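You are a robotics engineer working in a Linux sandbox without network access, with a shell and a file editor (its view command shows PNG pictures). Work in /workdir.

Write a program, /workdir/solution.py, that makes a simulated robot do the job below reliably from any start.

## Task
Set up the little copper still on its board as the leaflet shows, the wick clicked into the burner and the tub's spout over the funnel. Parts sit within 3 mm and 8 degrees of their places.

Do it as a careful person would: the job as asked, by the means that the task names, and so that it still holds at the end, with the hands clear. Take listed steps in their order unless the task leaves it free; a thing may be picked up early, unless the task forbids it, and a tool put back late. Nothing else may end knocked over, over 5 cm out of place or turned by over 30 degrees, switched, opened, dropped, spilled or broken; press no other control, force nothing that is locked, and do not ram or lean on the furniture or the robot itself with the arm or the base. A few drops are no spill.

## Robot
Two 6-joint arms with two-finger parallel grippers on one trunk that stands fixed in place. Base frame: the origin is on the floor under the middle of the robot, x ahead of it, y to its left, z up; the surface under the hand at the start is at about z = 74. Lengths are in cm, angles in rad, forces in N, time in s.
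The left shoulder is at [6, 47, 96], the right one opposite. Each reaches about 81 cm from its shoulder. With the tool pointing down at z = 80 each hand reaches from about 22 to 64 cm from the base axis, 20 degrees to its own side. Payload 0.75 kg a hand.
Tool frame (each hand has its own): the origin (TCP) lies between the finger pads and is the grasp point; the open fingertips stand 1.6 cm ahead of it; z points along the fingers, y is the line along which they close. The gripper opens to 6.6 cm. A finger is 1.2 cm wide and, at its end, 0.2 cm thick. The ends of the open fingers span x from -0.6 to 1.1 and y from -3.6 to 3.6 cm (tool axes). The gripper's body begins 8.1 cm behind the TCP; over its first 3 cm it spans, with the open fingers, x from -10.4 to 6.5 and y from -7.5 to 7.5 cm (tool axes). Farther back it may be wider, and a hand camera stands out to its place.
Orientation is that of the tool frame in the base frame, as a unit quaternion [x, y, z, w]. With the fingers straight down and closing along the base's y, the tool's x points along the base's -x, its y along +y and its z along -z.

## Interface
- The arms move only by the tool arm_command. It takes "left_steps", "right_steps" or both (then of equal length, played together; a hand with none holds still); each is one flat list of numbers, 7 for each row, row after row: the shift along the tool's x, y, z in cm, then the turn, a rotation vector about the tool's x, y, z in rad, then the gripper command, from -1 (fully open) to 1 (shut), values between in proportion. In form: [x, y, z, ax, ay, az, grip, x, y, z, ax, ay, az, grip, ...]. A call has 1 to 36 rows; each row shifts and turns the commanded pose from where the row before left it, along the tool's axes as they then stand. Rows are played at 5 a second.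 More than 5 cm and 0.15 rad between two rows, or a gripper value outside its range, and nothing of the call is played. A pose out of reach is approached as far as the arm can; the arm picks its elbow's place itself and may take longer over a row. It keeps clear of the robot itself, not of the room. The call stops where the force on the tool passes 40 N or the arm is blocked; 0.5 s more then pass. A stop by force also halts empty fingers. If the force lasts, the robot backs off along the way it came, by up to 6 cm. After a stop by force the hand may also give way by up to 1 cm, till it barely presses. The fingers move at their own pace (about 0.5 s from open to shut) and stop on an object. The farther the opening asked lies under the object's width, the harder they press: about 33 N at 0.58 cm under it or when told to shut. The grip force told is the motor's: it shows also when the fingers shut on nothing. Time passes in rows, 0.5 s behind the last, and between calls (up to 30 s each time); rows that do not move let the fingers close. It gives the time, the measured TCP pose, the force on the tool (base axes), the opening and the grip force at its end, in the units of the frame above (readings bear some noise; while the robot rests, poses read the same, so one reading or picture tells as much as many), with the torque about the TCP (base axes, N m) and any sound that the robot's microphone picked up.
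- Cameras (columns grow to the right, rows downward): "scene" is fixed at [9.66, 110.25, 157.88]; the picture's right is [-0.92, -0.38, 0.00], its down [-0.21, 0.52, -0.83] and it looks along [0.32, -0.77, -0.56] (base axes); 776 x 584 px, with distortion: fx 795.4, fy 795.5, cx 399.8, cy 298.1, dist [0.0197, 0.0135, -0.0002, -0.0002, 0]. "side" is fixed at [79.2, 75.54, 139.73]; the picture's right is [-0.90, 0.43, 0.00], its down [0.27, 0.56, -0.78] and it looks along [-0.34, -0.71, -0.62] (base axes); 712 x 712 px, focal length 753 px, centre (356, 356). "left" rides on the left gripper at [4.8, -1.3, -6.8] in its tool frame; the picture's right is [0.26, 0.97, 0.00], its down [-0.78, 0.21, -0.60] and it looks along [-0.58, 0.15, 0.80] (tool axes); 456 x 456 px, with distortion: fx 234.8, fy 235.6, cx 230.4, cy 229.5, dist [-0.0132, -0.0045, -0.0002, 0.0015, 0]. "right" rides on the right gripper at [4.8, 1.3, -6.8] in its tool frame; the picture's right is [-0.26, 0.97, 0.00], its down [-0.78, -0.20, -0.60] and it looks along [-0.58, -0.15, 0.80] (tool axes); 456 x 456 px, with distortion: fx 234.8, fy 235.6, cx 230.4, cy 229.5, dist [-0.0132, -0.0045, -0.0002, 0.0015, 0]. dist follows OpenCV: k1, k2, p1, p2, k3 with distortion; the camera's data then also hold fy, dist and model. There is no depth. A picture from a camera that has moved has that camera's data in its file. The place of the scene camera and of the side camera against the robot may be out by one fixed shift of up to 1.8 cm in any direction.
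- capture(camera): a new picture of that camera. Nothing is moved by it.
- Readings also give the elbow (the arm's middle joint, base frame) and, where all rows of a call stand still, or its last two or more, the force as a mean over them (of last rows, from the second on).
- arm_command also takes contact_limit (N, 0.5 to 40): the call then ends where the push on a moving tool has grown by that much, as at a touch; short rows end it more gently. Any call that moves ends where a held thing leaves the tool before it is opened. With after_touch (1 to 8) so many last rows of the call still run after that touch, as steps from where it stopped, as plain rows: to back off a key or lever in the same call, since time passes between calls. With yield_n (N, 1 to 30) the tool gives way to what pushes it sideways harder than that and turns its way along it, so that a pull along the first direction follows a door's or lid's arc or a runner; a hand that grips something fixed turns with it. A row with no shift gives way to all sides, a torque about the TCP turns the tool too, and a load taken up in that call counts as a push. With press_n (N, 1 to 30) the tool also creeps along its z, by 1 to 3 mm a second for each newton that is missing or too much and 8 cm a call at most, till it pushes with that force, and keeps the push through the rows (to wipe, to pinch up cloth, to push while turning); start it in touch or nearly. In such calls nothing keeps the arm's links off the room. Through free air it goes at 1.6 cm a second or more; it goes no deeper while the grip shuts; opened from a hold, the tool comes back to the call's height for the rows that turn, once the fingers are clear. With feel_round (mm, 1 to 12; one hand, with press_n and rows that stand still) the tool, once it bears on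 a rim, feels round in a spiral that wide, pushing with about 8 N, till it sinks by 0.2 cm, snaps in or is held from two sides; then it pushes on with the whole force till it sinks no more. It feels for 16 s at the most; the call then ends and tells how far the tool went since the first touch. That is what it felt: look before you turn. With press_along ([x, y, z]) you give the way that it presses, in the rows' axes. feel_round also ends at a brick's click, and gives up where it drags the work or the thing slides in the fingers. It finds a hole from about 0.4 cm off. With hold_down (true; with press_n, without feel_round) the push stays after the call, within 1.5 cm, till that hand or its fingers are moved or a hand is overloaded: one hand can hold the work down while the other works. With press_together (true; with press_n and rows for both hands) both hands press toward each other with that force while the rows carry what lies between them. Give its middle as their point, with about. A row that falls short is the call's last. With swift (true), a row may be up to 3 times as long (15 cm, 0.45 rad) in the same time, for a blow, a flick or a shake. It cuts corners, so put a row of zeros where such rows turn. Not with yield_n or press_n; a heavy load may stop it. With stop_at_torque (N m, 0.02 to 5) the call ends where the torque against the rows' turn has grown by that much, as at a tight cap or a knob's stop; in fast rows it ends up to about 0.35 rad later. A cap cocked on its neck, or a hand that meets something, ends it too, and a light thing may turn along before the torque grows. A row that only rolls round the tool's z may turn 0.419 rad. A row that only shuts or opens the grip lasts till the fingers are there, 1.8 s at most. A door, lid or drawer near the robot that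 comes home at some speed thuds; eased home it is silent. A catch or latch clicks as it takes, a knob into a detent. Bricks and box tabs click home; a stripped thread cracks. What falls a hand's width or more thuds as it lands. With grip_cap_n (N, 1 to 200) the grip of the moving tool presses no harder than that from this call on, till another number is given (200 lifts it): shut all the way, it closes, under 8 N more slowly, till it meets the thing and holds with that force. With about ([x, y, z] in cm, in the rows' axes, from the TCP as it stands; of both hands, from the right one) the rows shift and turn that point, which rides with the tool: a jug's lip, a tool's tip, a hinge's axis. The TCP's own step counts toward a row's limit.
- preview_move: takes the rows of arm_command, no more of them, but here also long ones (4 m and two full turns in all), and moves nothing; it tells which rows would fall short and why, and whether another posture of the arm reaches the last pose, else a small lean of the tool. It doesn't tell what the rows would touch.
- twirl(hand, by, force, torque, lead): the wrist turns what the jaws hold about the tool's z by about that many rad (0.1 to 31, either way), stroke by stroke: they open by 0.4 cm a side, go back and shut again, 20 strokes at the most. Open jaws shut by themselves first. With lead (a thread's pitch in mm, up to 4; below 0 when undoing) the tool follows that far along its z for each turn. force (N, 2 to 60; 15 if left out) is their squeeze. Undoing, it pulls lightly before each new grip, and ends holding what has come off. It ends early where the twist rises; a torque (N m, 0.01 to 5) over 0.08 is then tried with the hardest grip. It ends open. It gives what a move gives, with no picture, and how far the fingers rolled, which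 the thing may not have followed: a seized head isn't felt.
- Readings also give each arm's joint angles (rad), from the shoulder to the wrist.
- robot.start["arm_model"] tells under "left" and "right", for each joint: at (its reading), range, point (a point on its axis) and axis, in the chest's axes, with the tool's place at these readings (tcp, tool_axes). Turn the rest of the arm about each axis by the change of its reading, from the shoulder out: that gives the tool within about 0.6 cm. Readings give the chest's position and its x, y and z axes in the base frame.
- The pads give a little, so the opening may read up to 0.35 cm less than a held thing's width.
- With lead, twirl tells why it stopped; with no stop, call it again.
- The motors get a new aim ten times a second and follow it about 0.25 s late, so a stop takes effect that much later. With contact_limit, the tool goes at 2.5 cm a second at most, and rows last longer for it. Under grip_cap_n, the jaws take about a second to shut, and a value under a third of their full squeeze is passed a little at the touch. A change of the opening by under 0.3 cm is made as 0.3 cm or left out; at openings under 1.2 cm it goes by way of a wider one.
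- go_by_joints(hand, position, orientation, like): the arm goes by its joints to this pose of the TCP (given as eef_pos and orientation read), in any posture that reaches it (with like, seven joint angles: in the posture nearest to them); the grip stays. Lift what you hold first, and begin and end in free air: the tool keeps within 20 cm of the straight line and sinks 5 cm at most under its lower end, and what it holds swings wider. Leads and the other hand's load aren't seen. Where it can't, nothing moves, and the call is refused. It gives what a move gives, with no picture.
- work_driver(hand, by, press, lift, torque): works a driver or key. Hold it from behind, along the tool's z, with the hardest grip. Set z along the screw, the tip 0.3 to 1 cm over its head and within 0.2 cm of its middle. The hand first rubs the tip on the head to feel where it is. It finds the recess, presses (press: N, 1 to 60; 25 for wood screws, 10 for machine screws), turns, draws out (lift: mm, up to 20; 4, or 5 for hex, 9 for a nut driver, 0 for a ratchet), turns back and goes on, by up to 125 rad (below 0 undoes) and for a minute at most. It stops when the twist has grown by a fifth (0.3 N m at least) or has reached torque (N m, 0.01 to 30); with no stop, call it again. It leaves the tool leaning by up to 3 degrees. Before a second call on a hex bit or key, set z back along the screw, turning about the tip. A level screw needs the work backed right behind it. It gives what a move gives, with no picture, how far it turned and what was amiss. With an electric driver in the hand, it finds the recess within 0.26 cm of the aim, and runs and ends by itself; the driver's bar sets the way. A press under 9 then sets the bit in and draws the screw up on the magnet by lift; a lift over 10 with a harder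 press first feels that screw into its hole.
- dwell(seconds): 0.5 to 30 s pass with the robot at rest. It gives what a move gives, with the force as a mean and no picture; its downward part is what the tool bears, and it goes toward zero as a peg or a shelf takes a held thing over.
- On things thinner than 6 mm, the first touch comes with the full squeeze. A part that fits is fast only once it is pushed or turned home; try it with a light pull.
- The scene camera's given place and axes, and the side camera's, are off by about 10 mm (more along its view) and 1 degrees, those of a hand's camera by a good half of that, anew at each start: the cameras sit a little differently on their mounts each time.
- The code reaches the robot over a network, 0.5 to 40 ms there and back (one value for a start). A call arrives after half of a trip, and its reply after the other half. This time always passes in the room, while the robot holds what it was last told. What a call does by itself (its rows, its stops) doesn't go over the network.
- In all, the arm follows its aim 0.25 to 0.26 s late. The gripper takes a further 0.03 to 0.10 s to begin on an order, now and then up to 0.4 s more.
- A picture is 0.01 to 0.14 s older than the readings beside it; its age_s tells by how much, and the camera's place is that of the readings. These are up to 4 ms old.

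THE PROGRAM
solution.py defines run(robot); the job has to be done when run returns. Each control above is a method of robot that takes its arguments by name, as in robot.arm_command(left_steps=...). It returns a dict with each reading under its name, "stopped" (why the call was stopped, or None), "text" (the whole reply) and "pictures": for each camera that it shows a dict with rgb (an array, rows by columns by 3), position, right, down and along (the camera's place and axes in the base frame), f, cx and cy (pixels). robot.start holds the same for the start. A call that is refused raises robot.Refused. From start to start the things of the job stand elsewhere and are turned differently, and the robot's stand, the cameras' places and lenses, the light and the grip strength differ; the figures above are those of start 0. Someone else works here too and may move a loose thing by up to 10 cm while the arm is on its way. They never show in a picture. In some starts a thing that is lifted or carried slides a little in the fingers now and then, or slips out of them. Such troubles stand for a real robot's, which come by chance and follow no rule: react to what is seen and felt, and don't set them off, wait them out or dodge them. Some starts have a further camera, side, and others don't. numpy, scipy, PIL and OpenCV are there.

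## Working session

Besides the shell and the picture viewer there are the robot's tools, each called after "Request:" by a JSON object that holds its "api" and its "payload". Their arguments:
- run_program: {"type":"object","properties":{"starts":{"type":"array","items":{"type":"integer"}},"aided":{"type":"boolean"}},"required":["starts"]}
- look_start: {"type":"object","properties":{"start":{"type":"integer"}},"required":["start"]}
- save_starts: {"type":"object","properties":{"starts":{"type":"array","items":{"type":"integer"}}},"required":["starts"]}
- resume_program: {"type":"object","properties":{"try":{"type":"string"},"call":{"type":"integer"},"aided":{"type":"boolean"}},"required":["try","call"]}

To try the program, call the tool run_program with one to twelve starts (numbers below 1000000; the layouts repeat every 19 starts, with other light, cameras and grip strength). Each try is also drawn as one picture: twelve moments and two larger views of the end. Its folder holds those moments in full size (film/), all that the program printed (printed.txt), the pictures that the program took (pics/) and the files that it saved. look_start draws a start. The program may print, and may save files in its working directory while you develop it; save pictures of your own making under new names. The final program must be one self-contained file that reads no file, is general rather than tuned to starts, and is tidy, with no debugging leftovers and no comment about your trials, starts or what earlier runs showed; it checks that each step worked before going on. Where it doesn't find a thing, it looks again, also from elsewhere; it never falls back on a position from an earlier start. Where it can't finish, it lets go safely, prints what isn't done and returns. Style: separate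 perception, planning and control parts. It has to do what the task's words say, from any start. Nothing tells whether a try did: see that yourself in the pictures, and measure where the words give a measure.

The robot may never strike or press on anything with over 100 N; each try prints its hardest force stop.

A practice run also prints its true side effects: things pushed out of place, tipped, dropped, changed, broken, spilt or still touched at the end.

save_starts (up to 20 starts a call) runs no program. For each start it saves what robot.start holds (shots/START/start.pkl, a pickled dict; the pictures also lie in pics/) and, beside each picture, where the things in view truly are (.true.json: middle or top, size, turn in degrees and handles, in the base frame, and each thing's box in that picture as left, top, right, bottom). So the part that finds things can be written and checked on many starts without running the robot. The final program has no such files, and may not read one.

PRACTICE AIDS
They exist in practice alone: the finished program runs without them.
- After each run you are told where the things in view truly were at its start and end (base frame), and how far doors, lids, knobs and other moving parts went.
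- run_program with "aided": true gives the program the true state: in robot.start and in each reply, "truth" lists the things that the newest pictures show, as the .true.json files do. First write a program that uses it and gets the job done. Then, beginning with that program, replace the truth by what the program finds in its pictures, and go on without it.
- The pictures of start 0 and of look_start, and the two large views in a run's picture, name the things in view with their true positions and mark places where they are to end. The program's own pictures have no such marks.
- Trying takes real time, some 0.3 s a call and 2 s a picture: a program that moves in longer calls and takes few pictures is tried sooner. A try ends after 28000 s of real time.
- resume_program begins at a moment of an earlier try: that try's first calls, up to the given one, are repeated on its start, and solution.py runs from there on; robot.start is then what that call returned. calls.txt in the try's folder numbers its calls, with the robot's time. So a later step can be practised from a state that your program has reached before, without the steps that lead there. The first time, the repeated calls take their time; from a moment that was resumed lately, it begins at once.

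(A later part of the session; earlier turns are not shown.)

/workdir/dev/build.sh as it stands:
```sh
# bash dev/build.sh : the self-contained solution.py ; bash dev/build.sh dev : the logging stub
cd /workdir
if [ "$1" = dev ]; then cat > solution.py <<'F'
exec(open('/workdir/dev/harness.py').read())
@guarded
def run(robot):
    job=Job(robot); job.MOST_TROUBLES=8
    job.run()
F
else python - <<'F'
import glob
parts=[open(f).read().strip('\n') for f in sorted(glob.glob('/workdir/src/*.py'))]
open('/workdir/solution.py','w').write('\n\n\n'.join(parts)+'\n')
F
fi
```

Request:
{"api": "run_program", "payload": {"starts": [430,431,432,433,434,435,436,437,438,439]}}

```text
start 430: the program ran to its end; ended at 1164 s after 1101 calls; force stops 0; side effects: none; picture: runs/060_start430/film.png
truly, at the start (base frame, cm): still board middle [49.3, 6.5, 75.5], turned 102.0 degrees; spirit burner middle [46.0, 51.5, 75.3], turned -4.0 degrees; iron trivet middle [34.6, 37.8, 77.1], turned 138.0 degrees; copper boiler middle [49.4, 33.4, 78.4], turned -101.0 degrees; mash sieve middle [60.3, 52.7, 75.6], turned 167.0 degrees; copper helmet middle [72.5, 41.8, 77.3], turned 8.0 degrees; oak pillar middle [49.7, -36.4, 78.3], turned 177.0 degrees; cooling tub middle [69.0, -23.0, 77.9], turned 146.0 degrees; copper coil middle [33.4, -17.5, 78.2], turned -20.0 degrees; swan neck pipe middle [29.9, 7.7, 79.5], turned -89.0 degrees; dial thermometer middle [29.7, 19.7, 77.0], turned -89.0 degrees; blue flask middle [47.7, -19.0, 76.8], turned 119.0 degrees; small funnel middle [38.7, -28.2, 75.5], turned -173.0 degrees; wick plug middle [26.3, 1.2, 75.0], turned -61.0 degrees; pipe holder middle [29.9, 10.7, 76.5], turned -89.0 degrees
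truly, at the end (base frame, cm): still board middle [49.3, 6.5, 75.5], turned 102.0 degrees; spirit burner middle [50.9, -1.3, 76.7], turned -173.0 degrees; iron trivet middle [50.9, -1.3, 78.5], turned 19.0 degrees; copper boiler middle [50.9, -1.3, 85.4], turned 170.0 degrees; mash sieve middle [51.0, -1.4, 89.9], turned 75.0 degrees; copper helmet middle [50.8, -1.3, 92.3], turned -28.0 degrees; oak pillar middle [48.4, 10.5, 79.6], turned -77.0 degrees; cooling tub middle [47.9, 12.5, 87.1], turned 102.0 degrees; copper coil middle [48.4, 10.6, 88.5], turned -35.0 degrees; swan neck pipe middle [49.6, 4.6, 96.0], turned 101.0 degrees; dial thermometer middle [50.0, 2.3, 100.6], turned 8.0 degrees; blue flask middle [46.8, 17.9, 78.2], turned 120.0 degrees; small funnel middle [46.8, 17.7, 81.4], turned -142.0 degrees; pipe holder middle [29.6, 11.0, 76.5], turned -89.0 degrees
A step did not work: no hand can bring the wick to its place
The still is set up.

start 431: the program ran to its end; ended at 809 s after 783 calls; force stops 0; side effects: none; picture: runs/060_start431/film.png
truly, at the start (base frame, cm): still board middle [49.7, 6.0, 75.5], turned -93.0 degrees; spirit burner middle [35.0, 39.4, 75.3], turned -124.0 degrees; iron trivet middle [45.0, 31.9, 77.1], turned -13.0 degrees; copper boiler middle [58.0, 29.3, 78.4], turned -4.0 degrees; mash sieve middle [59.9, 39.0, 75.6], turned -95.0 degrees; copper helmet middle [68.3, 45.3, 77.3], turned 96.0 degrees; oak pillar middle [62.1, -32.9, 78.3], turned 90.0 degrees; cooling tub middle [58.3, -18.9, 77.9], turned -5.0 degrees; copper coil middle [36.2, -33.8, 78.2], turned -142.0 degrees; swan neck pipe middle [33.5, 7.0, 79.5], turned -91.0 degrees; dial thermometer middle [66.8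, 12.3, 75.7], turned 166.0 degrees; blue flask middle [39.5, -21.7, 76.8], turned -1.0 degrees; small funnel middle [47.0, -36.0, 75.5], turned -65.0 degrees; wick plug middle [35.7, 31.6, 75.0], turned -94.0 degrees; pipe holder middle [33.6, 10.1, 76.5], turned -91.0 degrees
truly, at the end (base frame, cm): still board middle [49.7, 6.0, 75.5], turned -93.0 degrees; spirit burner middle [50.2, 14.0, 76.7], turned 74.0 degrees; iron trivet middle [50.2, 13.9, 78.5], turned -45.0 degrees; copper boiler middle [50.2, 13.9, 85.4], turned -21.0 degrees; mash sieve middle [50.2, 13.9, 89.9], turned -139.0 degrees; copper helmet middle [50.2, 14.0, 92.3], turned 53.0 degrees; oak pillar middle [49.5, 2.0, 79.6], turned 132.0 degrees; cooling tub middle [49.4, -0.2, 87.1], turned -93.0 degrees; copper coil middle [49.4, 1.9, 88.5], turned -34.0 degrees; swan neck pipe middle [49.8, 8.0, 96.0], turned -93.0 degrees; dial thermometer middle [49.9, 10.3, 100.6], turned -43.0 degrees; blue flask middle [49.1, -5.5, 78.2], turned -6.0 degrees; small funnel middle [49.1, -5.4, 81.4], turned 42.0 degrees; wick plug middle [50.2, 14.0, 78.4], turned 58.0 degrees; pipe holder middle [33.4, 10.1, 76.5], turned -91.0 degrees
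The still is set up.

start 432: the program ran to its end; ended at 832 s after 878 calls; force stops 0; side effects: none; picture: runs/060_start432/film.png
truly, at the start (base frame, cm): still board middle [48.0, 10.0, 75.5], turned -90.0 degrees; spirit burner middle [40.8, 46.3, 75.3], turned 31.0 degrees; iron trivet middle [35.2, 33.1, 77.1], turned 153.0 degrees; copper boiler middle [54.6, 40.2, 78.4], turned -173.0 degrees; mash sieve middle [30.9, 44.9, 75.6], turned -76.0 degrees; copper helmet middle [52.9, 57.5, 77.3], turned -133.0 degrees; oak pillar middle [49.4, -13.1, 78.3], turned 63.0 degrees; cooling tub middle [64.0, -18.5, 77.9], turned -120.0 degrees; copper coil middle [33.6, -21.0, 78.2], turned -153.0 degrees; swan neck pipe middle [30.4, 2.7, 79.5], turned -88.0 degrees; dial thermometer middle [34.6, 21.3, 75.7], turned 31.0 degrees; blue flask middle [63.3, -32.3, 76.8], turned 77.0 degrees; small funnel middle [37.6, 9.7, 75.5], turned 96.0 degrees; wick plug middle [58.2, 18.7, 75.0], turned 1.0 degrees; pipe holder middle [30.3, 5.7, 76.5], turned -88.0 degrees; leaflet middle [73.3, 16.5, 87.3], turned -87.0 degrees
truly, at the end (base frame, cm): still board middle [48.0, 10.0, 75.5], turned -90.0 degrees; spirit burner middle [47.9, 18.1, 76.7], turned -115.0 degrees; iron trivet middle [48.0, 17.9, 78.5], turned 91.0 degrees; copper boiler middle [48.0, 17.8, 85.4], turned 151.0 degrees; mash sieve middle [48.0, 17.8, 89.9], turned 180.0 degrees; copper helmet middle [48.0, 17.8, 92.3], turned 161.0 degrees; oak pillar middle [47.9, 6.0, 79.6], turned 110.0 degrees; cooling tub middle [47.8, 3.9, 87.1], turned -91.0 degrees; copper coil middle [47.8, 5.9, 88.5], turned -51.0 degrees; swan neck pipe middle [47.8, 11.9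, 96.0], turned -91.0 degrees; dial thermometer middle [47.9, 14.2, 100.6], turned -49.0 degrees; blue flask middle [47.9, -1.6, 78.2], turned 137.0 degrees; small funnel middle [47.9, -1.5, 81.4], turned 75.0 degrees; wick plug middle [47.9, 18.1, 78.4], turned 104.0 degrees; pipe holder middle [30.3, 5.9, 76.5], turned -90.0 degrees
The still is set up.

start 433: the program ran to its end; ended at 822 s after 788 calls; force stops 0; side effects: none; picture: runs/060_start433/film.png
truly, at the start (base frame, cm): still board middle [46.3, 16.2, 75.5], turned -91.0 degrees; spirit burner middle [38.7, 56.8, 75.3], turned -73.0 degrees; iron trivet middle [44.7, 44.6, 77.1], turned -91.0 degrees; copper boiler middle [57.1, 46.5, 78.4], turned 86.0 degrees; mash sieve middle [34.9, 36.1, 75.6], turned -48.0 degrees; copper helmet middle [54.8, 57.6, 77.3], turned -19.0 degrees; oak pillar middle [47.1, -36.5, 78.3], turned -80.0 degrees; cooling tub middle [52.6, -11.2, 77.9], turned 90.0 degrees; copper coil middle [49.4, -23.4, 78.2], turned -129.0 degrees; swan neck pipe middle [29.0, 10.0, 79.5], turned -97.0 degrees; dial thermometer middle [30.8, 48.9, 75.7], turned -19.0 degrees; blue flask middle [40.1, -19.1, 76.8], turned 132.0 degrees; small funnel middle [62.3, 5.3, 75.5], turned 145.0 degrees; wick plug middle [58.7, 25.1, 75.0], turned -117.0 degrees; pipe holder middle [29.4, 13.0, 76.5], turned -97.0 degrees
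truly, at the end (base frame, cm): still board middle [46.2, 16.2, 75.5], turned -91.0 degrees; spirit burner middle [46.3, 24.2, 76.7], turned 117.0 degrees; iron trivet middle [46.3, 24.1, 78.5], turned -149.0 degrees; copper boiler middle [46.3, 24.2, 85.4], turned 53.0 degrees; mash sieve middle [46.3, 24.1, 89.9], turned -120.0 degrees; copper helmet middle [46.3, 24.1, 92.3], turned -72.0 degrees; oak pillar middle [46.1, 12.2, 79.6], turned 57.0 degrees; cooling tub middle [46.1, 10.0, 87.1], turned -92.0 degrees; copper coil middle [46.2, 12.2, 88.5], turned 170.0 degrees; swan neck pipe middle [46.2, 18.2, 96.0], turned -91.0 degrees; dial thermometer middle [46.2, 20.5, 100.6], turned -169.0 degrees; blue flask middle [46.0, 4.6, 78.2], turned -116.0 degrees; small funnel middle [45.9, 4.6, 81.4], turned 92.0 degrees; pipe holder middle [29.2, 13.2, 76.5], turned -96.0 degrees
A step did not work: the tub does not sit in its place
The still is set up.

start 434: the program ran to its end; ended at 1143 s after 1087 calls; force stops 0; side effects: none; picture: runs/060_start434/film.png
truly, at the start (base frame, cm): still board middle [56.6, 9.8, 75.5], turned 116.0 degrees; spirit burner middle [49.4, 48.5, 75.3], turned -119.0 degrees; iron trivet middle [35.4, 35.7, 77.1], turned -172.0 degrees; copper boiler middle [56.8, 35.4, 78.4], turned 86.0 degrees; mash sieve middle [41.2, 54.3, 75.6], turned 139.0 degrees; copper helmet middle [58.6, 55.5, 77.3], turned -107.0 degrees; oak pillar middle [54.5, -35.0, 78.3], turned -109.0 degrees; cooling tub middle [63.8, -17.0, 77.9], turned 111.0 degrees; copper coil middle [43.1, -30.6, 78.2], turned -119.0 degrees; swan neck pipe middle [37.8, 3.4, 79.5], turned -83.0 degrees; dial thermometer middle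 [38.6, 14.1, 76.5], turned 94.0 degrees; blue flask middle [45.1, -20.5, 76.8], turned -9.0 degrees; small funnel middle [47.8, -12.6, 75.5], turned 135.0 degrees; wick plug middle [68.3, 31.7, 75.0], turned 155.0 degrees; pipe holder middle [37.4, 6.4, 76.5], turned -83.0 degrees
truly, at the end (base frame, cm): still board middle [56.6, 9.8, 75.5], turned 116.0 degrees; spirit burner middle [60.1, 2.5, 76.7], turned 149.0 degrees; iron trivet middle [60.1, 2.6, 78.5], turned 56.0 degrees; copper boiler middle [60.0, 2.5, 85.4], turned -15.0 degrees; mash sieve middle [59.9, 2.5, 89.9], turned -19.0 degrees; copper helmet middle [59.9, 2.5, 92.3], turned 141.0 degrees; oak pillar middle [54.9, 13.4, 79.6], turned -45.0 degrees; cooling tub middle [53.9, 15.4, 87.1], turned 116.0 degrees; copper coil middle [54.7, 13.4, 88.5], turned -88.0 degrees; swan neck pipe middle [57.3, 8.0, 96.0], turned 115.0 degrees; dial thermometer middle [58.3, 5.8, 100.6], turned 117.0 degrees; blue flask middle [51.7, 20.1, 78.2], turned 0.0 degrees; small funnel middle [51.6, 20.0, 81.4], turned 120.0 degrees; wick plug middle [60.1, 2.5, 78.4], turned 147.0 degrees; pipe holder middle [37.6, 6.7, 76.5], turned -84.0 degrees
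The still is set up.

start 435: the program ran to its end; ended at 786 s after 734 calls; force stops 0; side effects: none; picture: runs/060_start435/film.png
truly, at the start (base frame, cm): still board middle [48.5, 9.4, 75.5], turned -91.0 degrees; spirit burner middle [29.1, 46.4, 75.3], turned -27.0 degrees; iron trivet middle [35.7, 34.2, 77.1], turned -169.0 degrees; copper boiler middle [53.6, 35.5, 78.4], turned 0.0 degrees; mash sieve middle [61.6, 23.7, 75.6], turned -14.0 degrees; copper helmet middle [52.7, 55.1, 77.3], turned -131.0 degrees; oak pillar middle [59.0, -12.2, 78.3], turned 93.0 degrees; cooling tub middle [59.7, -31.9, 77.9], turned 124.0 degrees; copper coil middle [45.4, -26.3, 78.2], turned -151.0 degrees; swan neck pipe middle [30.9, 6.3, 79.5], turned -92.0 degrees; dial thermometer middle [36.2, 23.2, 75.7], turned -13.0 degrees; blue flask middle [28.5, -18.6, 76.8], turned -121.0 degrees; small funnel middle [34.0, -38.9, 75.5], turned -162.0 degrees; wick plug middle [62.3, 9.8, 75.0], turned 62.0 degrees; pipe holder middle [31.0, 9.3, 76.5], turned -92.0 degrees
truly, at the end (base frame, cm): still board middle [48.5, 9.4, 75.5], turned -91.0 degrees; spirit burner middle [48.5, 17.4, 76.7], turned 155.0 degrees; iron trivet middle [48.7, 17.4, 78.5], turned 180.0 degrees; copper boiler middle [48.7, 17.4, 85.4], turned -27.0 degrees; mash sieve middle [48.8, 17.5, 89.9], turned -4.0 degrees; copper helmet middle [48.7, 17.4, 92.3], turned 170.0 degrees; oak pillar middle [48.5, 5.5, 79.6], turned 95.0 degrees; cooling tub middle [48.5, 3.3, 87.1], turned -90.0 degrees; copper coil middle [48.6, 5.4, 88.5], turned 146.0 degrees; swan neck pipe middle [48.6, 11.5, 96.0], turned -91.0 degrees; dial thermometer middle [48.5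, 13.9, 100.6], turned -87.0 degrees; blue flask middle [48.3, -2.1, 78.2], turned -161.0 degrees; small funnel middle [48.4, -2.0, 81.4], turned -177.0 degrees; wick plug middle [48.5, 17.4, 78.4], turned 12.0 degrees; pipe holder middle [30.9, 9.4, 76.5], turned -92.0 degrees
The still is set up.

start 436: the program ran to its end; ended at 848 s after 800 calls; force stops 0; side effects: none; picture: runs/060_start436/film.png
truly, at the start (base frame, cm): still board middle [50.8, 10.3, 75.5], turned -89.0 degrees; spirit burner middle [32.1, 52.5, 75.3], turned -60.0 degrees; iron trivet middle [30.0, 33.7, 77.1], turned 91.0 degrees; copper boiler middle [54.8, 38.9, 78.4], turned -55.0 degrees; mash sieve middle [41.1, 59.2, 75.6], turned -168.0 degrees; copper helmet middle [66.6, 53.0, 77.3], turned -25.0 degrees; oak pillar middle [39.1, -26.9, 78.3], turned -54.0 degrees; cooling tub middle [59.5, -17.1, 77.9], turned 71.0 degrees; copper coil middle [49.3, -42.8, 78.2], turned 58.0 degrees; swan neck pipe middle [30.8, 4.4, 79.5], turned -86.0 degrees; dial thermometer middle [37.7, 14.1, 75.7], turned -86.0 degrees; blue flask middle [38.5, 0.2, 76.8], turned -118.0 degrees; small funnel middle [42.8, -11.7, 75.5], turned -85.0 degrees; wick plug middle [31.3, 43.9, 75.0], turned 13.0 degrees; pipe holder middle [30.6, 7.5, 76.5], turned -86.0 degrees; leaflet middle [76.6, 18.8, 87.3], turned -82.0 degrees
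truly, at the end (base frame, cm): still board middle [50.8, 10.3, 75.5], turned -89.0 degrees; spirit burner middle [50.7, 18.3, 76.7], turned 149.0 degrees; iron trivet middle [50.6, 18.3, 78.5], turned 141.0 degrees; copper boiler middle [50.6, 18.2, 85.4], turned -92.0 degrees; mash sieve middle [50.6, 18.2, 89.9], turned 86.0 degrees; copper helmet middle [50.6, 18.2, 92.3], turned -67.0 degrees; oak pillar middle [50.9, 6.3, 79.6], turned 81.0 degrees; cooling tub middle [50.9, 4.2, 87.1], turned -90.0 degrees; copper coil middle [50.9, 6.3, 88.5], turned -174.0 degrees; swan neck pipe middle [50.7, 12.3, 96.0], turned -88.0 degrees; dial thermometer middle [50.6, 14.7, 100.6], turned -107.0 degrees; blue flask middle [51.1, -1.3, 78.2], turned -114.0 degrees; small funnel middle [51.1, -1.2, 81.4], turned -48.0 degrees; wick plug middle [50.7, 18.3, 78.4], turned 74.0 degrees; pipe holder middle [30.4, 7.6, 76.5], turned -88.0 degrees
The still is set up.

start 437: the program ran to its end; ended at 953 s after 914 calls; force stops 0; side effects: none; picture: runs/060_start437/film.png
truly, at the start (base frame, cm): still board middle [53.0, 5.0, 75.5], turned -90.0 degrees; spirit burner middle [42.5, 47.9, 75.3], turned 29.0 degrees; iron trivet middle [45.8, 27.8, 77.1], turned -105.0 degrees; copper boiler middle [61.6, 29.0, 78.4], turned -88.0 degrees; mash sieve middle [66.6, 11.0, 75.6], turned -98.0 degrees; copper helmet middle [51.6, 43.9, 77.3], turned -105.0 degrees; oak pillar middle [64.6, -38.1, 78.3], turned 83.0 degrees; cooling tub middle [61.6, -27.6, 77.9], turned -1.0 degrees; copper coil middle [65.1, -7.6, 78.2], turned 12.0 degrees; swan neck pipe middle [35.2, -1.8, 79.5], turned -88.0 degrees; dial thermometer middle [39.6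, 15.7, 75.7], turned 118.0 degrees; blue flask middle [62.5, -17.8, 76.8], turned 169.0 degrees; small funnel middle [44.1, -20.7, 75.5], turned 142.0 degrees; wick plug middle [34.2, 31.1, 75.0], turned 54.0 degrees; pipe holder middle [35.1, 1.2, 76.5], turned -88.0 degrees
truly, at the end (base frame, cm): still board middle [53.0, 5.0, 75.5], turned -90.0 degrees; spirit burner middle [53.1, 12.9, 76.7], turned -100.0 degrees; iron trivet middle [53.0, 13.0, 78.5], turned -119.0 degrees; copper boiler middle [53.1, 13.0, 85.4], turned -111.0 degrees; mash sieve middle [53.1, 12.9, 89.9], turned -66.0 degrees; copper helmet middle [53.0, 13.0, 92.3], turned -176.0 degrees; oak pillar middle [53.0, 1.0, 79.6], turned 152.0 degrees; cooling tub middle [53.0, -1.1, 87.1], turned -92.0 degrees; copper coil middle [53.2, 1.0, 88.5], turned 25.0 degrees; swan neck pipe middle [53.1, 7.0, 96.0], turned -89.0 degrees; dial thermometer middle [53.0, 9.5, 100.6], turned 52.0 degrees; blue flask middle [53.0, -6.6, 78.2], turned -108.0 degrees; small funnel middle [53.0, -6.6, 81.4], turned -147.0 degrees; wick plug middle [53.1, 12.9, 78.4], turned 133.0 degrees
A step did not work: the right arm stopped: stopped in row 4 (right hand): the held thing left the tool; the commanded pose is now the measured one
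The still is set up.

start 438: the program ran to its end; ended at 870 s after 845 calls; force stops 0; side effects: none; picture: runs/060_start438/film.png
truly, at the start (base frame, cm): still board middle [46.5, 0.9, 75.5], turned -80.0 degrees; spirit burner middle [40.2, 40.0, 75.3], turned 130.0 degrees; iron trivet middle [38.3, 24.7, 77.1], turned -107.0 degrees; copper boiler middle [52.1, 25.5, 78.4], turned -90.0 degrees; mash sieve middle [62.1, 31.5, 75.6], turned -24.0 degrees; copper helmet middle [51.0, 38.5, 77.3], turned 92.0 degrees; oak pillar middle [42.4, -24.8, 78.3], turned 155.0 degrees; cooling tub middle [54.7, -25.8, 77.9], turned 17.0 degrees; copper coil middle [51.8, -40.8, 78.2], turned 129.0 degrees; swan neck pipe middle [31.1, -9.2, 79.5], turned -89.0 degrees; dial thermometer middle [60.7, -0.7, 75.7], turned 30.0 degrees; blue flask middle [33.5, -38.5, 76.8], turned -57.0 degrees; small funnel middle [40.8, -34.2, 75.5], turned 69.0 degrees; wick plug middle [40.0, 32.9, 75.0], turned 158.0 degrees; pipe holder middle [31.1, -6.1, 76.5], turned -89.0 degrees
truly, at the end (base frame, cm): still board middle [46.4, 0.8, 75.5], turned -80.0 degrees; spirit burner middle [44.9, 8.7, 76.7], turned 26.0 degrees; iron trivet middle [45.0, 8.7, 78.5], turned -130.0 degrees; copper boiler middle [45.0, 8.7, 85.4], turned -120.0 degrees; mash sieve middle [45.0, 8.6, 89.9], turned -61.0 degrees; copper helmet middle [44.9, 8.7, 92.3], turned 20.0 degrees; oak pillar middle [47.1, -3.1, 79.6], turned 136.0 degrees; cooling tub middle [47.4, -5.2, 87.1], turned -81.0 degrees; copper coil middle [47.1, -3.1, 88.5], turned -152.0 degrees; swan neck pipe middle [46.0, 2.8, 96.0], turned -79.0 degrees; dial thermometer middle [45.6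, 5.2, 100.6], turned 99.0 degrees; blue flask middle [48.4, -10.5, 78.2], turned -97.0 degrees; small funnel middle [48.4, -10.4, 81.4], turned 65.0 degrees; wick plug middle [44.9, 8.7, 78.4], turned 47.0 degrees; pipe holder middle [31.0, -6.0, 76.5], turned -88.0 degrees
The still is set up.

start 439: the program ran to its end; ended at 866 s after 828 calls; force stops 0; side effects: none; picture: runs/060_start439/film.png
truly, at the start (base frame, cm): still board middle [47.5, 4.9, 75.5], turned -89.0 degrees; spirit burner middle [53.6, 25.4, 75.3], turned -166.0 degrees; iron trivet middle [41.8, 28.8, 77.1], turned -163.0 degrees; copper boiler middle [63.1, 39.5, 78.4], turned 45.0 degrees; mash sieve middle [39.0, 54.2, 75.6], turned -135.0 degrees; copper helmet middle [44.2, 41.7, 77.3], turned 51.0 degrees; oak pillar middle [58.7, -27.5, 78.3], turned -18.0 degrees; cooling tub middle [56.3, -17.1, 77.9], turned -168.0 degrees; copper coil middle [39.1, -40.0, 78.2], turned 157.0 degrees; swan neck pipe middle [30.8, -4.1, 79.5], turned -90.0 degrees; dial thermometer middle [59.4, 0.7, 75.7], turned 30.0 degrees; blue flask middle [34.0, -27.4, 76.8], turned -66.0 degrees; small funnel middle [37.8, -17.7, 75.5], turned -22.0 degrees; wick plug middle [57.8, 17.7, 75.0], turned 45.0 degrees; pipe holder middle [30.8, -1.1, 76.5], turned -90.0 degrees
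truly, at the end (base frame, cm): still board middle [47.5, 4.9, 75.5], turned -89.0 degrees; spirit burner middle [47.4, 12.9, 76.7], turned 107.0 degrees; iron trivet middle [47.4, 12.9, 78.5], turned -140.0 degrees; copper boiler middle [47.3, 12.9, 85.4], turned 14.0 degrees; mash sieve middle [47.3, 12.9, 89.9], turned 114.0 degrees; copper helmet middle [47.4, 12.9, 92.3], turned -22.0 degrees; oak pillar middle [47.6, 1.0, 79.6], turned 42.0 degrees; cooling tub middle [47.6, -1.1, 87.1], turned -89.0 degrees; copper coil middle [47.6, 1.0, 88.5], turned -82.0 degrees; swan neck pipe middle [47.5, 6.9, 96.0], turned -89.0 degrees; dial thermometer middle [47.4, 9.3, 100.6], turned 2.0 degrees; blue flask middle [47.6, -6.6, 78.2], turned 35.0 degrees; small funnel middle [47.7, -6.5, 81.4], turned -66.0 degrees; wick plug middle [47.4, 12.9, 78.4], turned 125.0 degrees
The still is set up.
```

```bash
cd /workdir && cat > dev/judge.py <<'E'
# lines: start boardx boardy yaw, then x y of burner trivet boiler sieve helmet pillar tub coil pipe thermometer flask funnel
import sys,numpy as np
N='bur tri boi sie hel pil tub coi pip the fla fun'.split(); X=np.array([-8,-8,-8,-8,-8,4,6.1,4,-2,-4.4,11.5,11.5])
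for l in sys.stdin:
    v=np.array(l.split(),float)
    if not len(v): continue
    P=v[4:].reshape(12,2); best=None
    def err(dy): a=np.radians(v[3]+dy); return np.linalg.norm(P-v[1:3]-X[:,None]*[np.cos(a),np.sin(a)],axis=1)
    e=err(0); d=min(np.linspace(-.5,.5,21),key=lambda d:(err(d)**2).sum()); f=err(d)
    print(int(v[0]),'as printed: max %.2f (%s)'%(e.max(),N[e.argmax()]),'| yaw rounding fitted %+.2f: max %.2f (%s)'%(d,f.max(),N[f.argmax()]))
E
python dev/judge.py <<'E'
430 49.3 6.5 102 50.9 -1.3 50.9 -1.3 50.9 -1.3 51.0 -1.4 50.8 -1.3 48.4 10.5 47.9 12.5 48.4 10.6 49.6 4.6 50.0 2.3 46.8 17.9 46.8 17.7
431 49.7 6.0 -93 50.2 14.0 50.2 13.9 50.2 13.9 50.2 13.9 50.2 14.0 49.5 2.0 49.4 -0.2 49.4 1.9 49.8 8.0 49.9 10.3 49.1 -5.5 49.1 -5.4
432 48.0 10.0 -90 47.9 18.1 48.0 17.9 48.0 17.8 48.0 17.8 48.0 17.8 47.9 6.0 47.8 3.9 47.8 5.9 47.8 11.9 47.9 14.2 47.9 -1.6 47.9 -1.5
433 46.2 16.2 -91 46.3 24.2 46.3 24.1 46.3 24.2 46.3 24.1 46.3 24.1 46.1 12.2 46.1 10.0 46.2 12.2 46.2 18.2 46.2 20.5 46.0 4.6 45.9 4.6
434 56.6 9.8 116 60.1 2.5 60.1 2.6 60.0 2.5 59.9 2.5 59.9 2.5 54.9 13.4 53.9 15.4 54.7 13.4 57.3 8.0 58.3 5.8 51.7 20.1 51.6 20.0
435 48.5 9.4 -91 48.5 17.4 48.7 17.4 48.7 17.4 48.8 17.5 48.7 17.4 48.5 5.5 48.5 3.3 48.6 5.4 48.6 11.5 48.5 13.9 48.3 -2.1 48.4 -2.0
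436 50.8 10.3 -89 50.7 18.3 50.6 18.3 50.6 18.2 50.6 18.2 50.6 18.2 50.9 6.3 50.9 4.2 50.9 6.3 50.7 12.3 50.6 14.7 51.1 -1.3 51.1 -1.2
437 53.0 5.0 -90 53.1 12.9 53.0 13.0 53.1 13.0 53.1 12.9 53.0 13.0 53.0 1.0 53.0 -1.1 53.2 1.0 53.1 7.0 53.0 9.5 53.0 -6.6 53.0 -6.6
438 46.4 0.8 -80 44.9 8.7 45.0 8.7 45.0 8.7 45.0 8.6 44.9 8.7 47.1 -3.1 47.4 -5.2 47.1 -3.1 46.0 2.8 45.6 5.2 48.4 -10.5 48.4 -10.4
439 47.5 4.9 -89 47.4 12.9 47.4 12.9 47.3 12.9 47.3 12.9 47.4 12.9 47.6 1.0 47.6 -1.1 47.6 1.0 47.5 6.9 47.4 9.3 47.6 -6.6 47.7 -6.5
E
for k in 430 433 437; do echo $k; grep -n -i "snap\|thud\|click" runs/060_start$k/calls.txt | head -5; done; head -3 runs/060_start430/calls.txt; md5sum solution.py
```

```text
430 as printed: max 0.24 (the) | yaw rounding fitted +0.00: max 0.24 (the)
431 as printed: max 0.14 (coi) | yaw rounding fitted -0.30: max 0.13 (coi)
432 as printed: max 0.22 (coi) | yaw rounding fitted -0.25: max 0.23 (the)
433 as printed: max 0.14 (fun) | yaw rounding fitted +0.10: max 0.16 (fun)
434 as printed: max 0.23 (sie) | yaw rounding fitted -0.50: max 0.20 (the)
435 as printed: max 0.19 (sie) | yaw rounding fitted +0.10: max 0.20 (sie)
436 as printed: max 0.14 (fla) | yaw rounding fitted +0.40: max 0.11 (fla)
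437 as printed: max 0.20 (coi) | yaw rounding fitted -0.15: max 0.21 (coi)
438 as printed: max 0.13 (fun) | yaw rounding fitted +0.20: max 0.12 (fun)
439 as printed: max 0.10 (pil) | yaw rounding fitted -0.05: max 0.10 (pil)
430
433
437
1 0.8 s go_by_joints
2 1.5 s go_by_joints
3 4.3 s arm_command
1fd83125f98b626e0d8d6a61d67ae15a  solution.py
```

View /workdir/runs/060_start430/film.png

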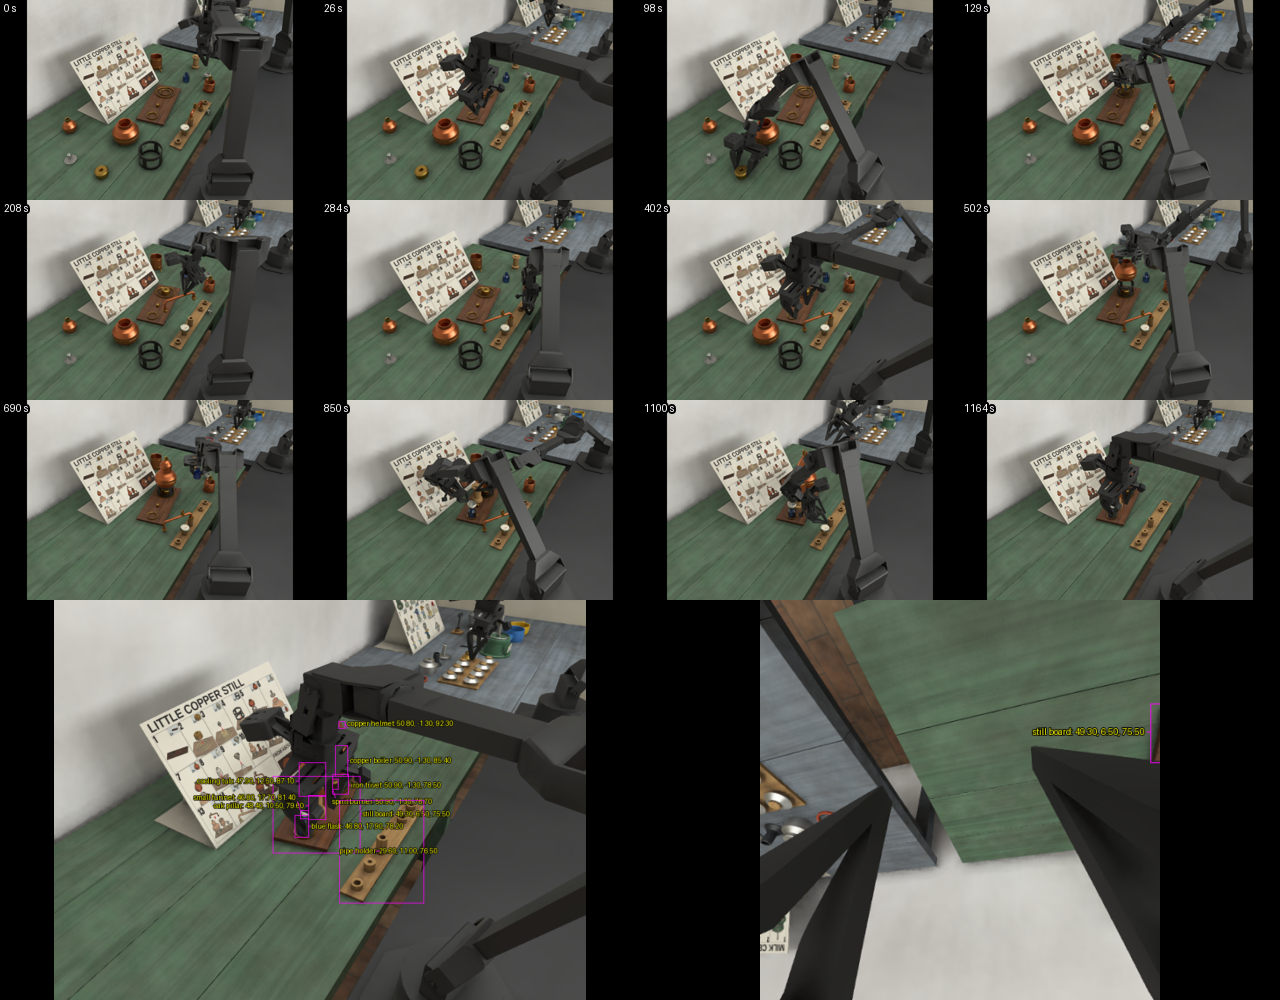

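```bash
cd /workdir && cat > dev/lastpics.py <<'E'
import sys,glob,json,cv2,numpy as np
# crops around a point from the last pictures of a run that show it
def crops(run,pt,n,half=60,before=None):
    out=[]
    for f in sorted(glob.glob(f'/workdir/runs/{run}/pics/*.json'),key=lambda f:int(f.split('/')[-1].split('_')[0]),reverse=True):
        i=int(f.split('/')[-1].split('_')[0])
        if before and i>before: continue
        d=json.load(open(f)); v=np.array(pt)-d['position']; z=v@d['along']
        if z<3 or z>40: continue
        u,w=d['cx']+d['f']*(v@d['right'])/z,d['cy']+d['f']*(v@d['down'])/z
        if not(30<u<426 and 30<w<426): continue
        h=d['f']*5/z; M=np.array([[-150/h,0,150+150/h*u],[0,-150/h,150+150/h*w]])
        im=cv2.warpAffine(cv2.imread(f[:-5]+'.png'),M,(300,300),flags=cv2.INTER_CUBIC); cv2.putText(im,run[-3:]+' '+f.split('/')[-1][:-5],(4,14),0,.45,(0,255,255)); out.append(im)
    return out
if __name__=='__main__':
    rows=[]
    for run,pt in (('060_start430',(50.9,-1.3,78.4)),('060_start433',(46.3,24.2,78.4))):
        c=crops(run,pt,4); n=len(c); rows.append(np.hstack([c[i] for i in (0,1,int(n*.62),int(n*.78))]))
    cv2.imwrite('/workdir/v/a.png',np.vstack(rows))
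E
python dev/lastpics.py; ls runs/060_start437/pics | wc -l; awk '{print $4}' runs/060_start437/calls.txt | sort | uniq -c; grep -n go_by_joints runs/060_start437/calls.txt
```

```text
830
    500 arm_command
    411 capture
      3 go_by_joints
1:1 0.8 s go_by_joints
2:2 1.6 s go_by_joints
793:793 815.5 s go_by_joints
```

View /workdir/v/a.png

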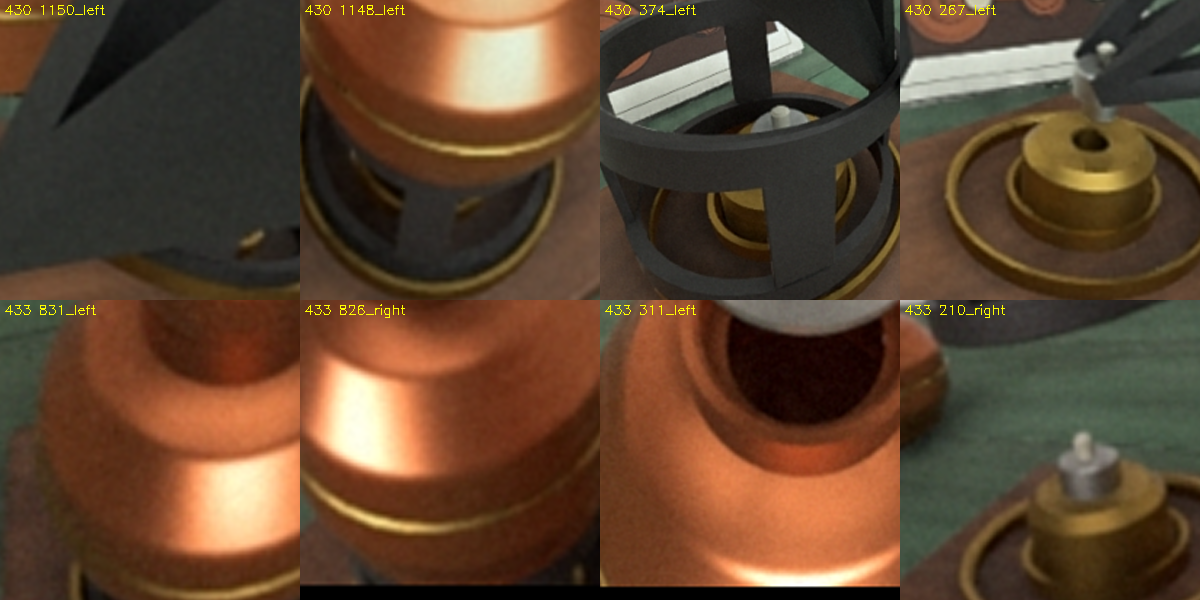

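```bash
cd /workdir && cat > solution.py <<'F'
def run(robot):
    for cam in ("left", "right", "scene"):
        for t in robot.capture(camera=cam)["truth"]:
            if "wick" in t["name"] or "burner" in t["name"]:
                print(cam, t["name"], t["centre"], t.get("tilt"))
F
python - <<'E'
import json,glob,cv2,numpy as np
for run,tags in (('060_start430',['374_left']),('060_start433',['210_right'])):
    for t in tags: print(run,t,{k:v for k,v in json.load(open(f'/workdir/runs/{run}/pics/{t}.json')).items() if k in('time_s','age_s','call')})
# pictures are numbered with extra ones for two-camera replies: list captures with times near the wanted spots
for run in ('060_start430','060_start433','060_start437'):
    caps=[l.split() for l in open(f'/workdir/runs/{run}/calls.txt') if 'capture' in l]
    fs=sorted([f for f in glob.glob(f'/workdir/runs/{run}/pics/*.png') if not f.split('/')[-1].startswith('000')],key=lambda f:int(f.split('/')[-1].split('_')[0]))
    print(run,len(caps),len(fs))
    m={f.split('/')[-1][:-4]:c[:2] for f,c in zip(fs,caps)}
    print({k:v for k,v in m.items() if k in('374_left','210_right')})
    if run.endswith('437'):
        i=max(j for j,c in enumerate(caps) if int(c[0])<793)
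        ims=[cv2.resize(cv2.imread(fs[j])[::-1,::-1],(320,320)) for j in (i-1,i,i+1,i+2,i+3,i+4,i+5,i+8)]
        print([(fs[j].split('/')[-1],caps[j][1]) for j in (i-1,i,i+1,i+2,i+3,i+4,i+5,i+8)])
        cv2.imwrite('/workdir/v/a.png',np.vstack([np.hstack(ims[:4]),np.hstack(ims[4:])]))
E
```

```text
060_start430 374_left {'age_s': 0.137}
060_start433 210_right {'age_s': 0.037}
060_start430 494 494
{'374_left': ['342', '460.4']}
060_start433 382 382
{'210_right': ['186', '252.8'], '374_left': ['342', '376.9']}
060_start437 411 411
{'210_right': ['185', '253.3'], '374_left': ['341', '391.4']}
[('836_left.png', '812.0'), ('837_right.png', '812.1'), ('846_left.png', '824.1'), ('848_left.png', '827.2'), ('850_left.png', '841.6'), ('852_left.png', '843.2'), ('854_left.png', '844.4'), ('861_left.png', '849.8')]
```

View /workdir/v/a.png

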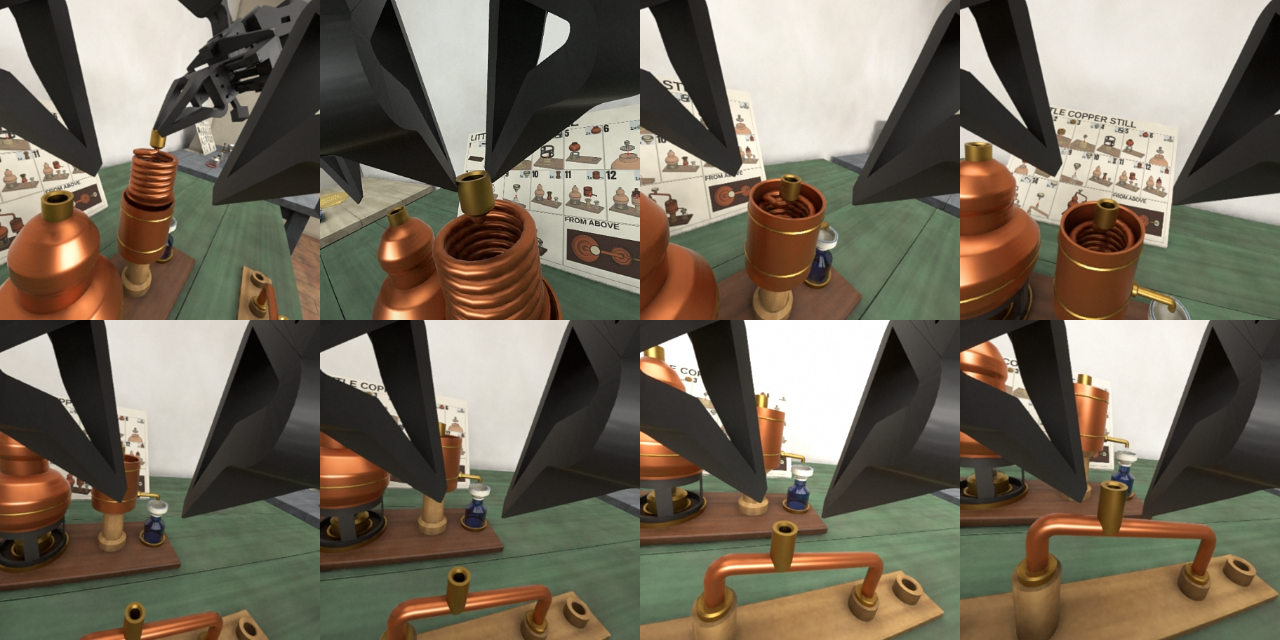

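Request:
{"api": "resume_program", "payload": {"try": "060_start430", "call": 342, "aided": true}}

```text
start 430: the program ran to its end; ended at 460 s after 3 calls; force stops 0; side effects: trial trivet is still touched; picture: runs/061_start430/film.png
truly, at the start (base frame, cm): still board middle [49.3, 6.5, 75.5], turned 102.0 degrees; spirit burner middle [46.0, 51.5, 75.3], turned -4.0 degrees; iron trivet middle [34.6, 37.8, 77.1], turned 138.0 degrees; copper boiler middle [49.4, 33.4, 78.4], turned -101.0 degrees; mash sieve middle [60.3, 52.7, 75.6], turned 167.0 degrees; copper helmet middle [72.5, 41.8, 77.3], turned 8.0 degrees; oak pillar middle [49.7, -36.4, 78.3], turned 177.0 degrees; cooling tub middle [69.0, -23.0, 77.9], turned 146.0 degrees; copper coil middle [33.4, -17.5, 78.2], turned -20.0 degrees; swan neck pipe middle [29.9, 7.7, 79.5], turned -89.0 degrees; dial thermometer middle [29.7, 19.7, 77.0], turned -89.0 degrees; blue flask middle [47.7, -19.0, 76.8], turned 119.0 degrees; small funnel middle [38.7, -28.2, 75.5], turned -173.0 degrees; wick plug middle [26.3, 1.2, 75.0], turned -61.0 degrees; pipe holder middle [29.9, 10.7, 76.5], turned -89.0 degrees
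truly, at the end (base frame, cm): still board middle [49.3, 6.5, 75.5], turned 102.0 degrees; spirit burner middle [50.9, -1.3, 76.7], turned -173.0 degrees; iron trivet middle [50.9, -0.9, 79.2], turned 19.0 degrees; copper boiler middle [49.4, 33.4, 78.4], turned -101.0 degrees; mash sieve middle [60.3, 52.7, 75.6], turned 167.0 degrees; copper helmet middle [72.5, 41.8, 77.3], turned 8.0 degrees; oak pillar middle [49.7, -36.4, 78.3], turned 177.0 degrees; cooling tub middle [69.0, -23.0, 77.9], turned 146.0 degrees; copper coil middle [33.4, -17.5, 78.2], turned -20.0 degrees; swan neck pipe middle [33.9, 18.1, 79.1], turned 46.0 degrees; dial thermometer middle [29.7, 19.8, 77.0], turned -89.0 degrees; blue flask middle [47.7, -19.0, 76.8], turned 119.0 degrees; small funnel middle [38.7, -28.2, 75.5], turned -173.0 degrees; wick plug middle [50.9, -1.3, 78.4], turned -173.0 degrees; pipe holder middle [29.8, 10.8, 76.5], turned -89.0 degrees; leaflet middle [70.5, 10.2, 87.3], turned -91.0 degrees
left spirit burner [50.9, -1.3, 76.7] 0
left wick plug [50.9, -1.3, 78.4] 0
right spirit burner [50.9, -1.3, 76.7] 0
right wick plug [50.9, -1.3, 78.4] 0
scene spirit burner [50.9, -1.3, 76.7] 0
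scene wick plug [50.9, -1.3, 78.4] 0
```

Request:
{"api": "resume_program", "payload": {"try": "060_start433", "call": 186, "aided": true}}

```text
start 433: the program ran to its end; ended at 253 s after 3 calls; force stops 0; side effects: trial trivet is still touched; picture: runs/062_start433/film.png
truly, at the start (base frame, cm): still board middle [46.3, 16.2, 75.5], turned -91.0 degrees; spirit burner middle [38.7, 56.8, 75.3], turned -73.0 degrees; iron trivet middle [44.7, 44.6, 77.1], turned -91.0 degrees; copper boiler middle [57.1, 46.5, 78.4], turned 86.0 degrees; mash sieve middle [34.9, 36.1, 75.6], turned -48.0 degrees; copper helmet middle [54.8, 57.6, 77.3], turned -19.0 degrees; oak pillar middle [47.1, -36.5, 78.3], turned -80.0 degrees; cooling tub middle [52.6, -11.2, 77.9], turned 90.0 degrees; copper coil middle [49.4, -23.4, 78.2], turned -129.0 degrees; swan neck pipe middle [29.0, 10.0, 79.5], turned -97.0 degrees; dial thermometer middle [30.8, 48.9, 75.7], turned -19.0 degrees; blue flask middle [40.1, -19.1, 76.8], turned 132.0 degrees; small funnel middle [62.3, 5.3, 75.5], turned 145.0 degrees; wick plug middle [58.7, 25.1, 75.0], turned -117.0 degrees; pipe holder middle [29.4, 13.0, 76.5], turned -97.0 degrees
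truly, at the end (base frame, cm): still board middle [46.2, 16.2, 75.5], turned -91.0 degrees; spirit burner middle [46.3, 24.2, 76.7], turned 117.0 degrees; iron trivet middle [46.5, 24.1, 87.2], turned -149.0 degrees; copper boiler middle [57.1, 46.5, 78.4], turned 86.0 degrees; mash sieve middle [34.9, 36.1, 75.6], turned -48.0 degrees; copper helmet middle [54.8, 57.6, 77.3], turned -19.0 degrees; oak pillar middle [47.1, -36.5, 78.3], turned -80.0 degrees; cooling tub middle [52.6, -11.2, 77.9], turned 90.0 degrees; copper coil middle [49.4, -23.4, 78.2], turned -129.0 degrees; swan neck pipe middle [29.0, 10.0, 79.5], turned -97.0 degrees; dial thermometer middle [30.8, 48.9, 75.7], turned -19.0 degrees; blue flask middle [40.1, -19.1, 76.8], turned 132.0 degrees; small funnel middle [62.3, 5.3, 75.5], turned 145.0 degrees; wick plug middle [46.3, 24.2, 78.4], turned 73.0 degrees; pipe holder middle [29.4, 13.0, 76.5], turned -97.0 degrees; leaflet middle [78.3, 7.1, 87.3], turned -90.0 degrees
left spirit burner [46.3, 24.2, 76.7] 0
left wick plug [46.3, 24.2, 78.4] 0
right spirit burner [46.3, 24.2, 76.7] 0
right wick plug [46.3, 24.2, 78.4] 0
scene spirit burner [46.3, 24.2, 76.7] 0
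scene wick plug [46.3, 24.2, 78.4] 0
```

```bash
cd /workdir && bash dev/build.sh && cmp solution.py dev/final_060.py && md5sum solution.py
```

```text
1fd83125f98b626e0d8d6a61d67ae15a  solution.py
```

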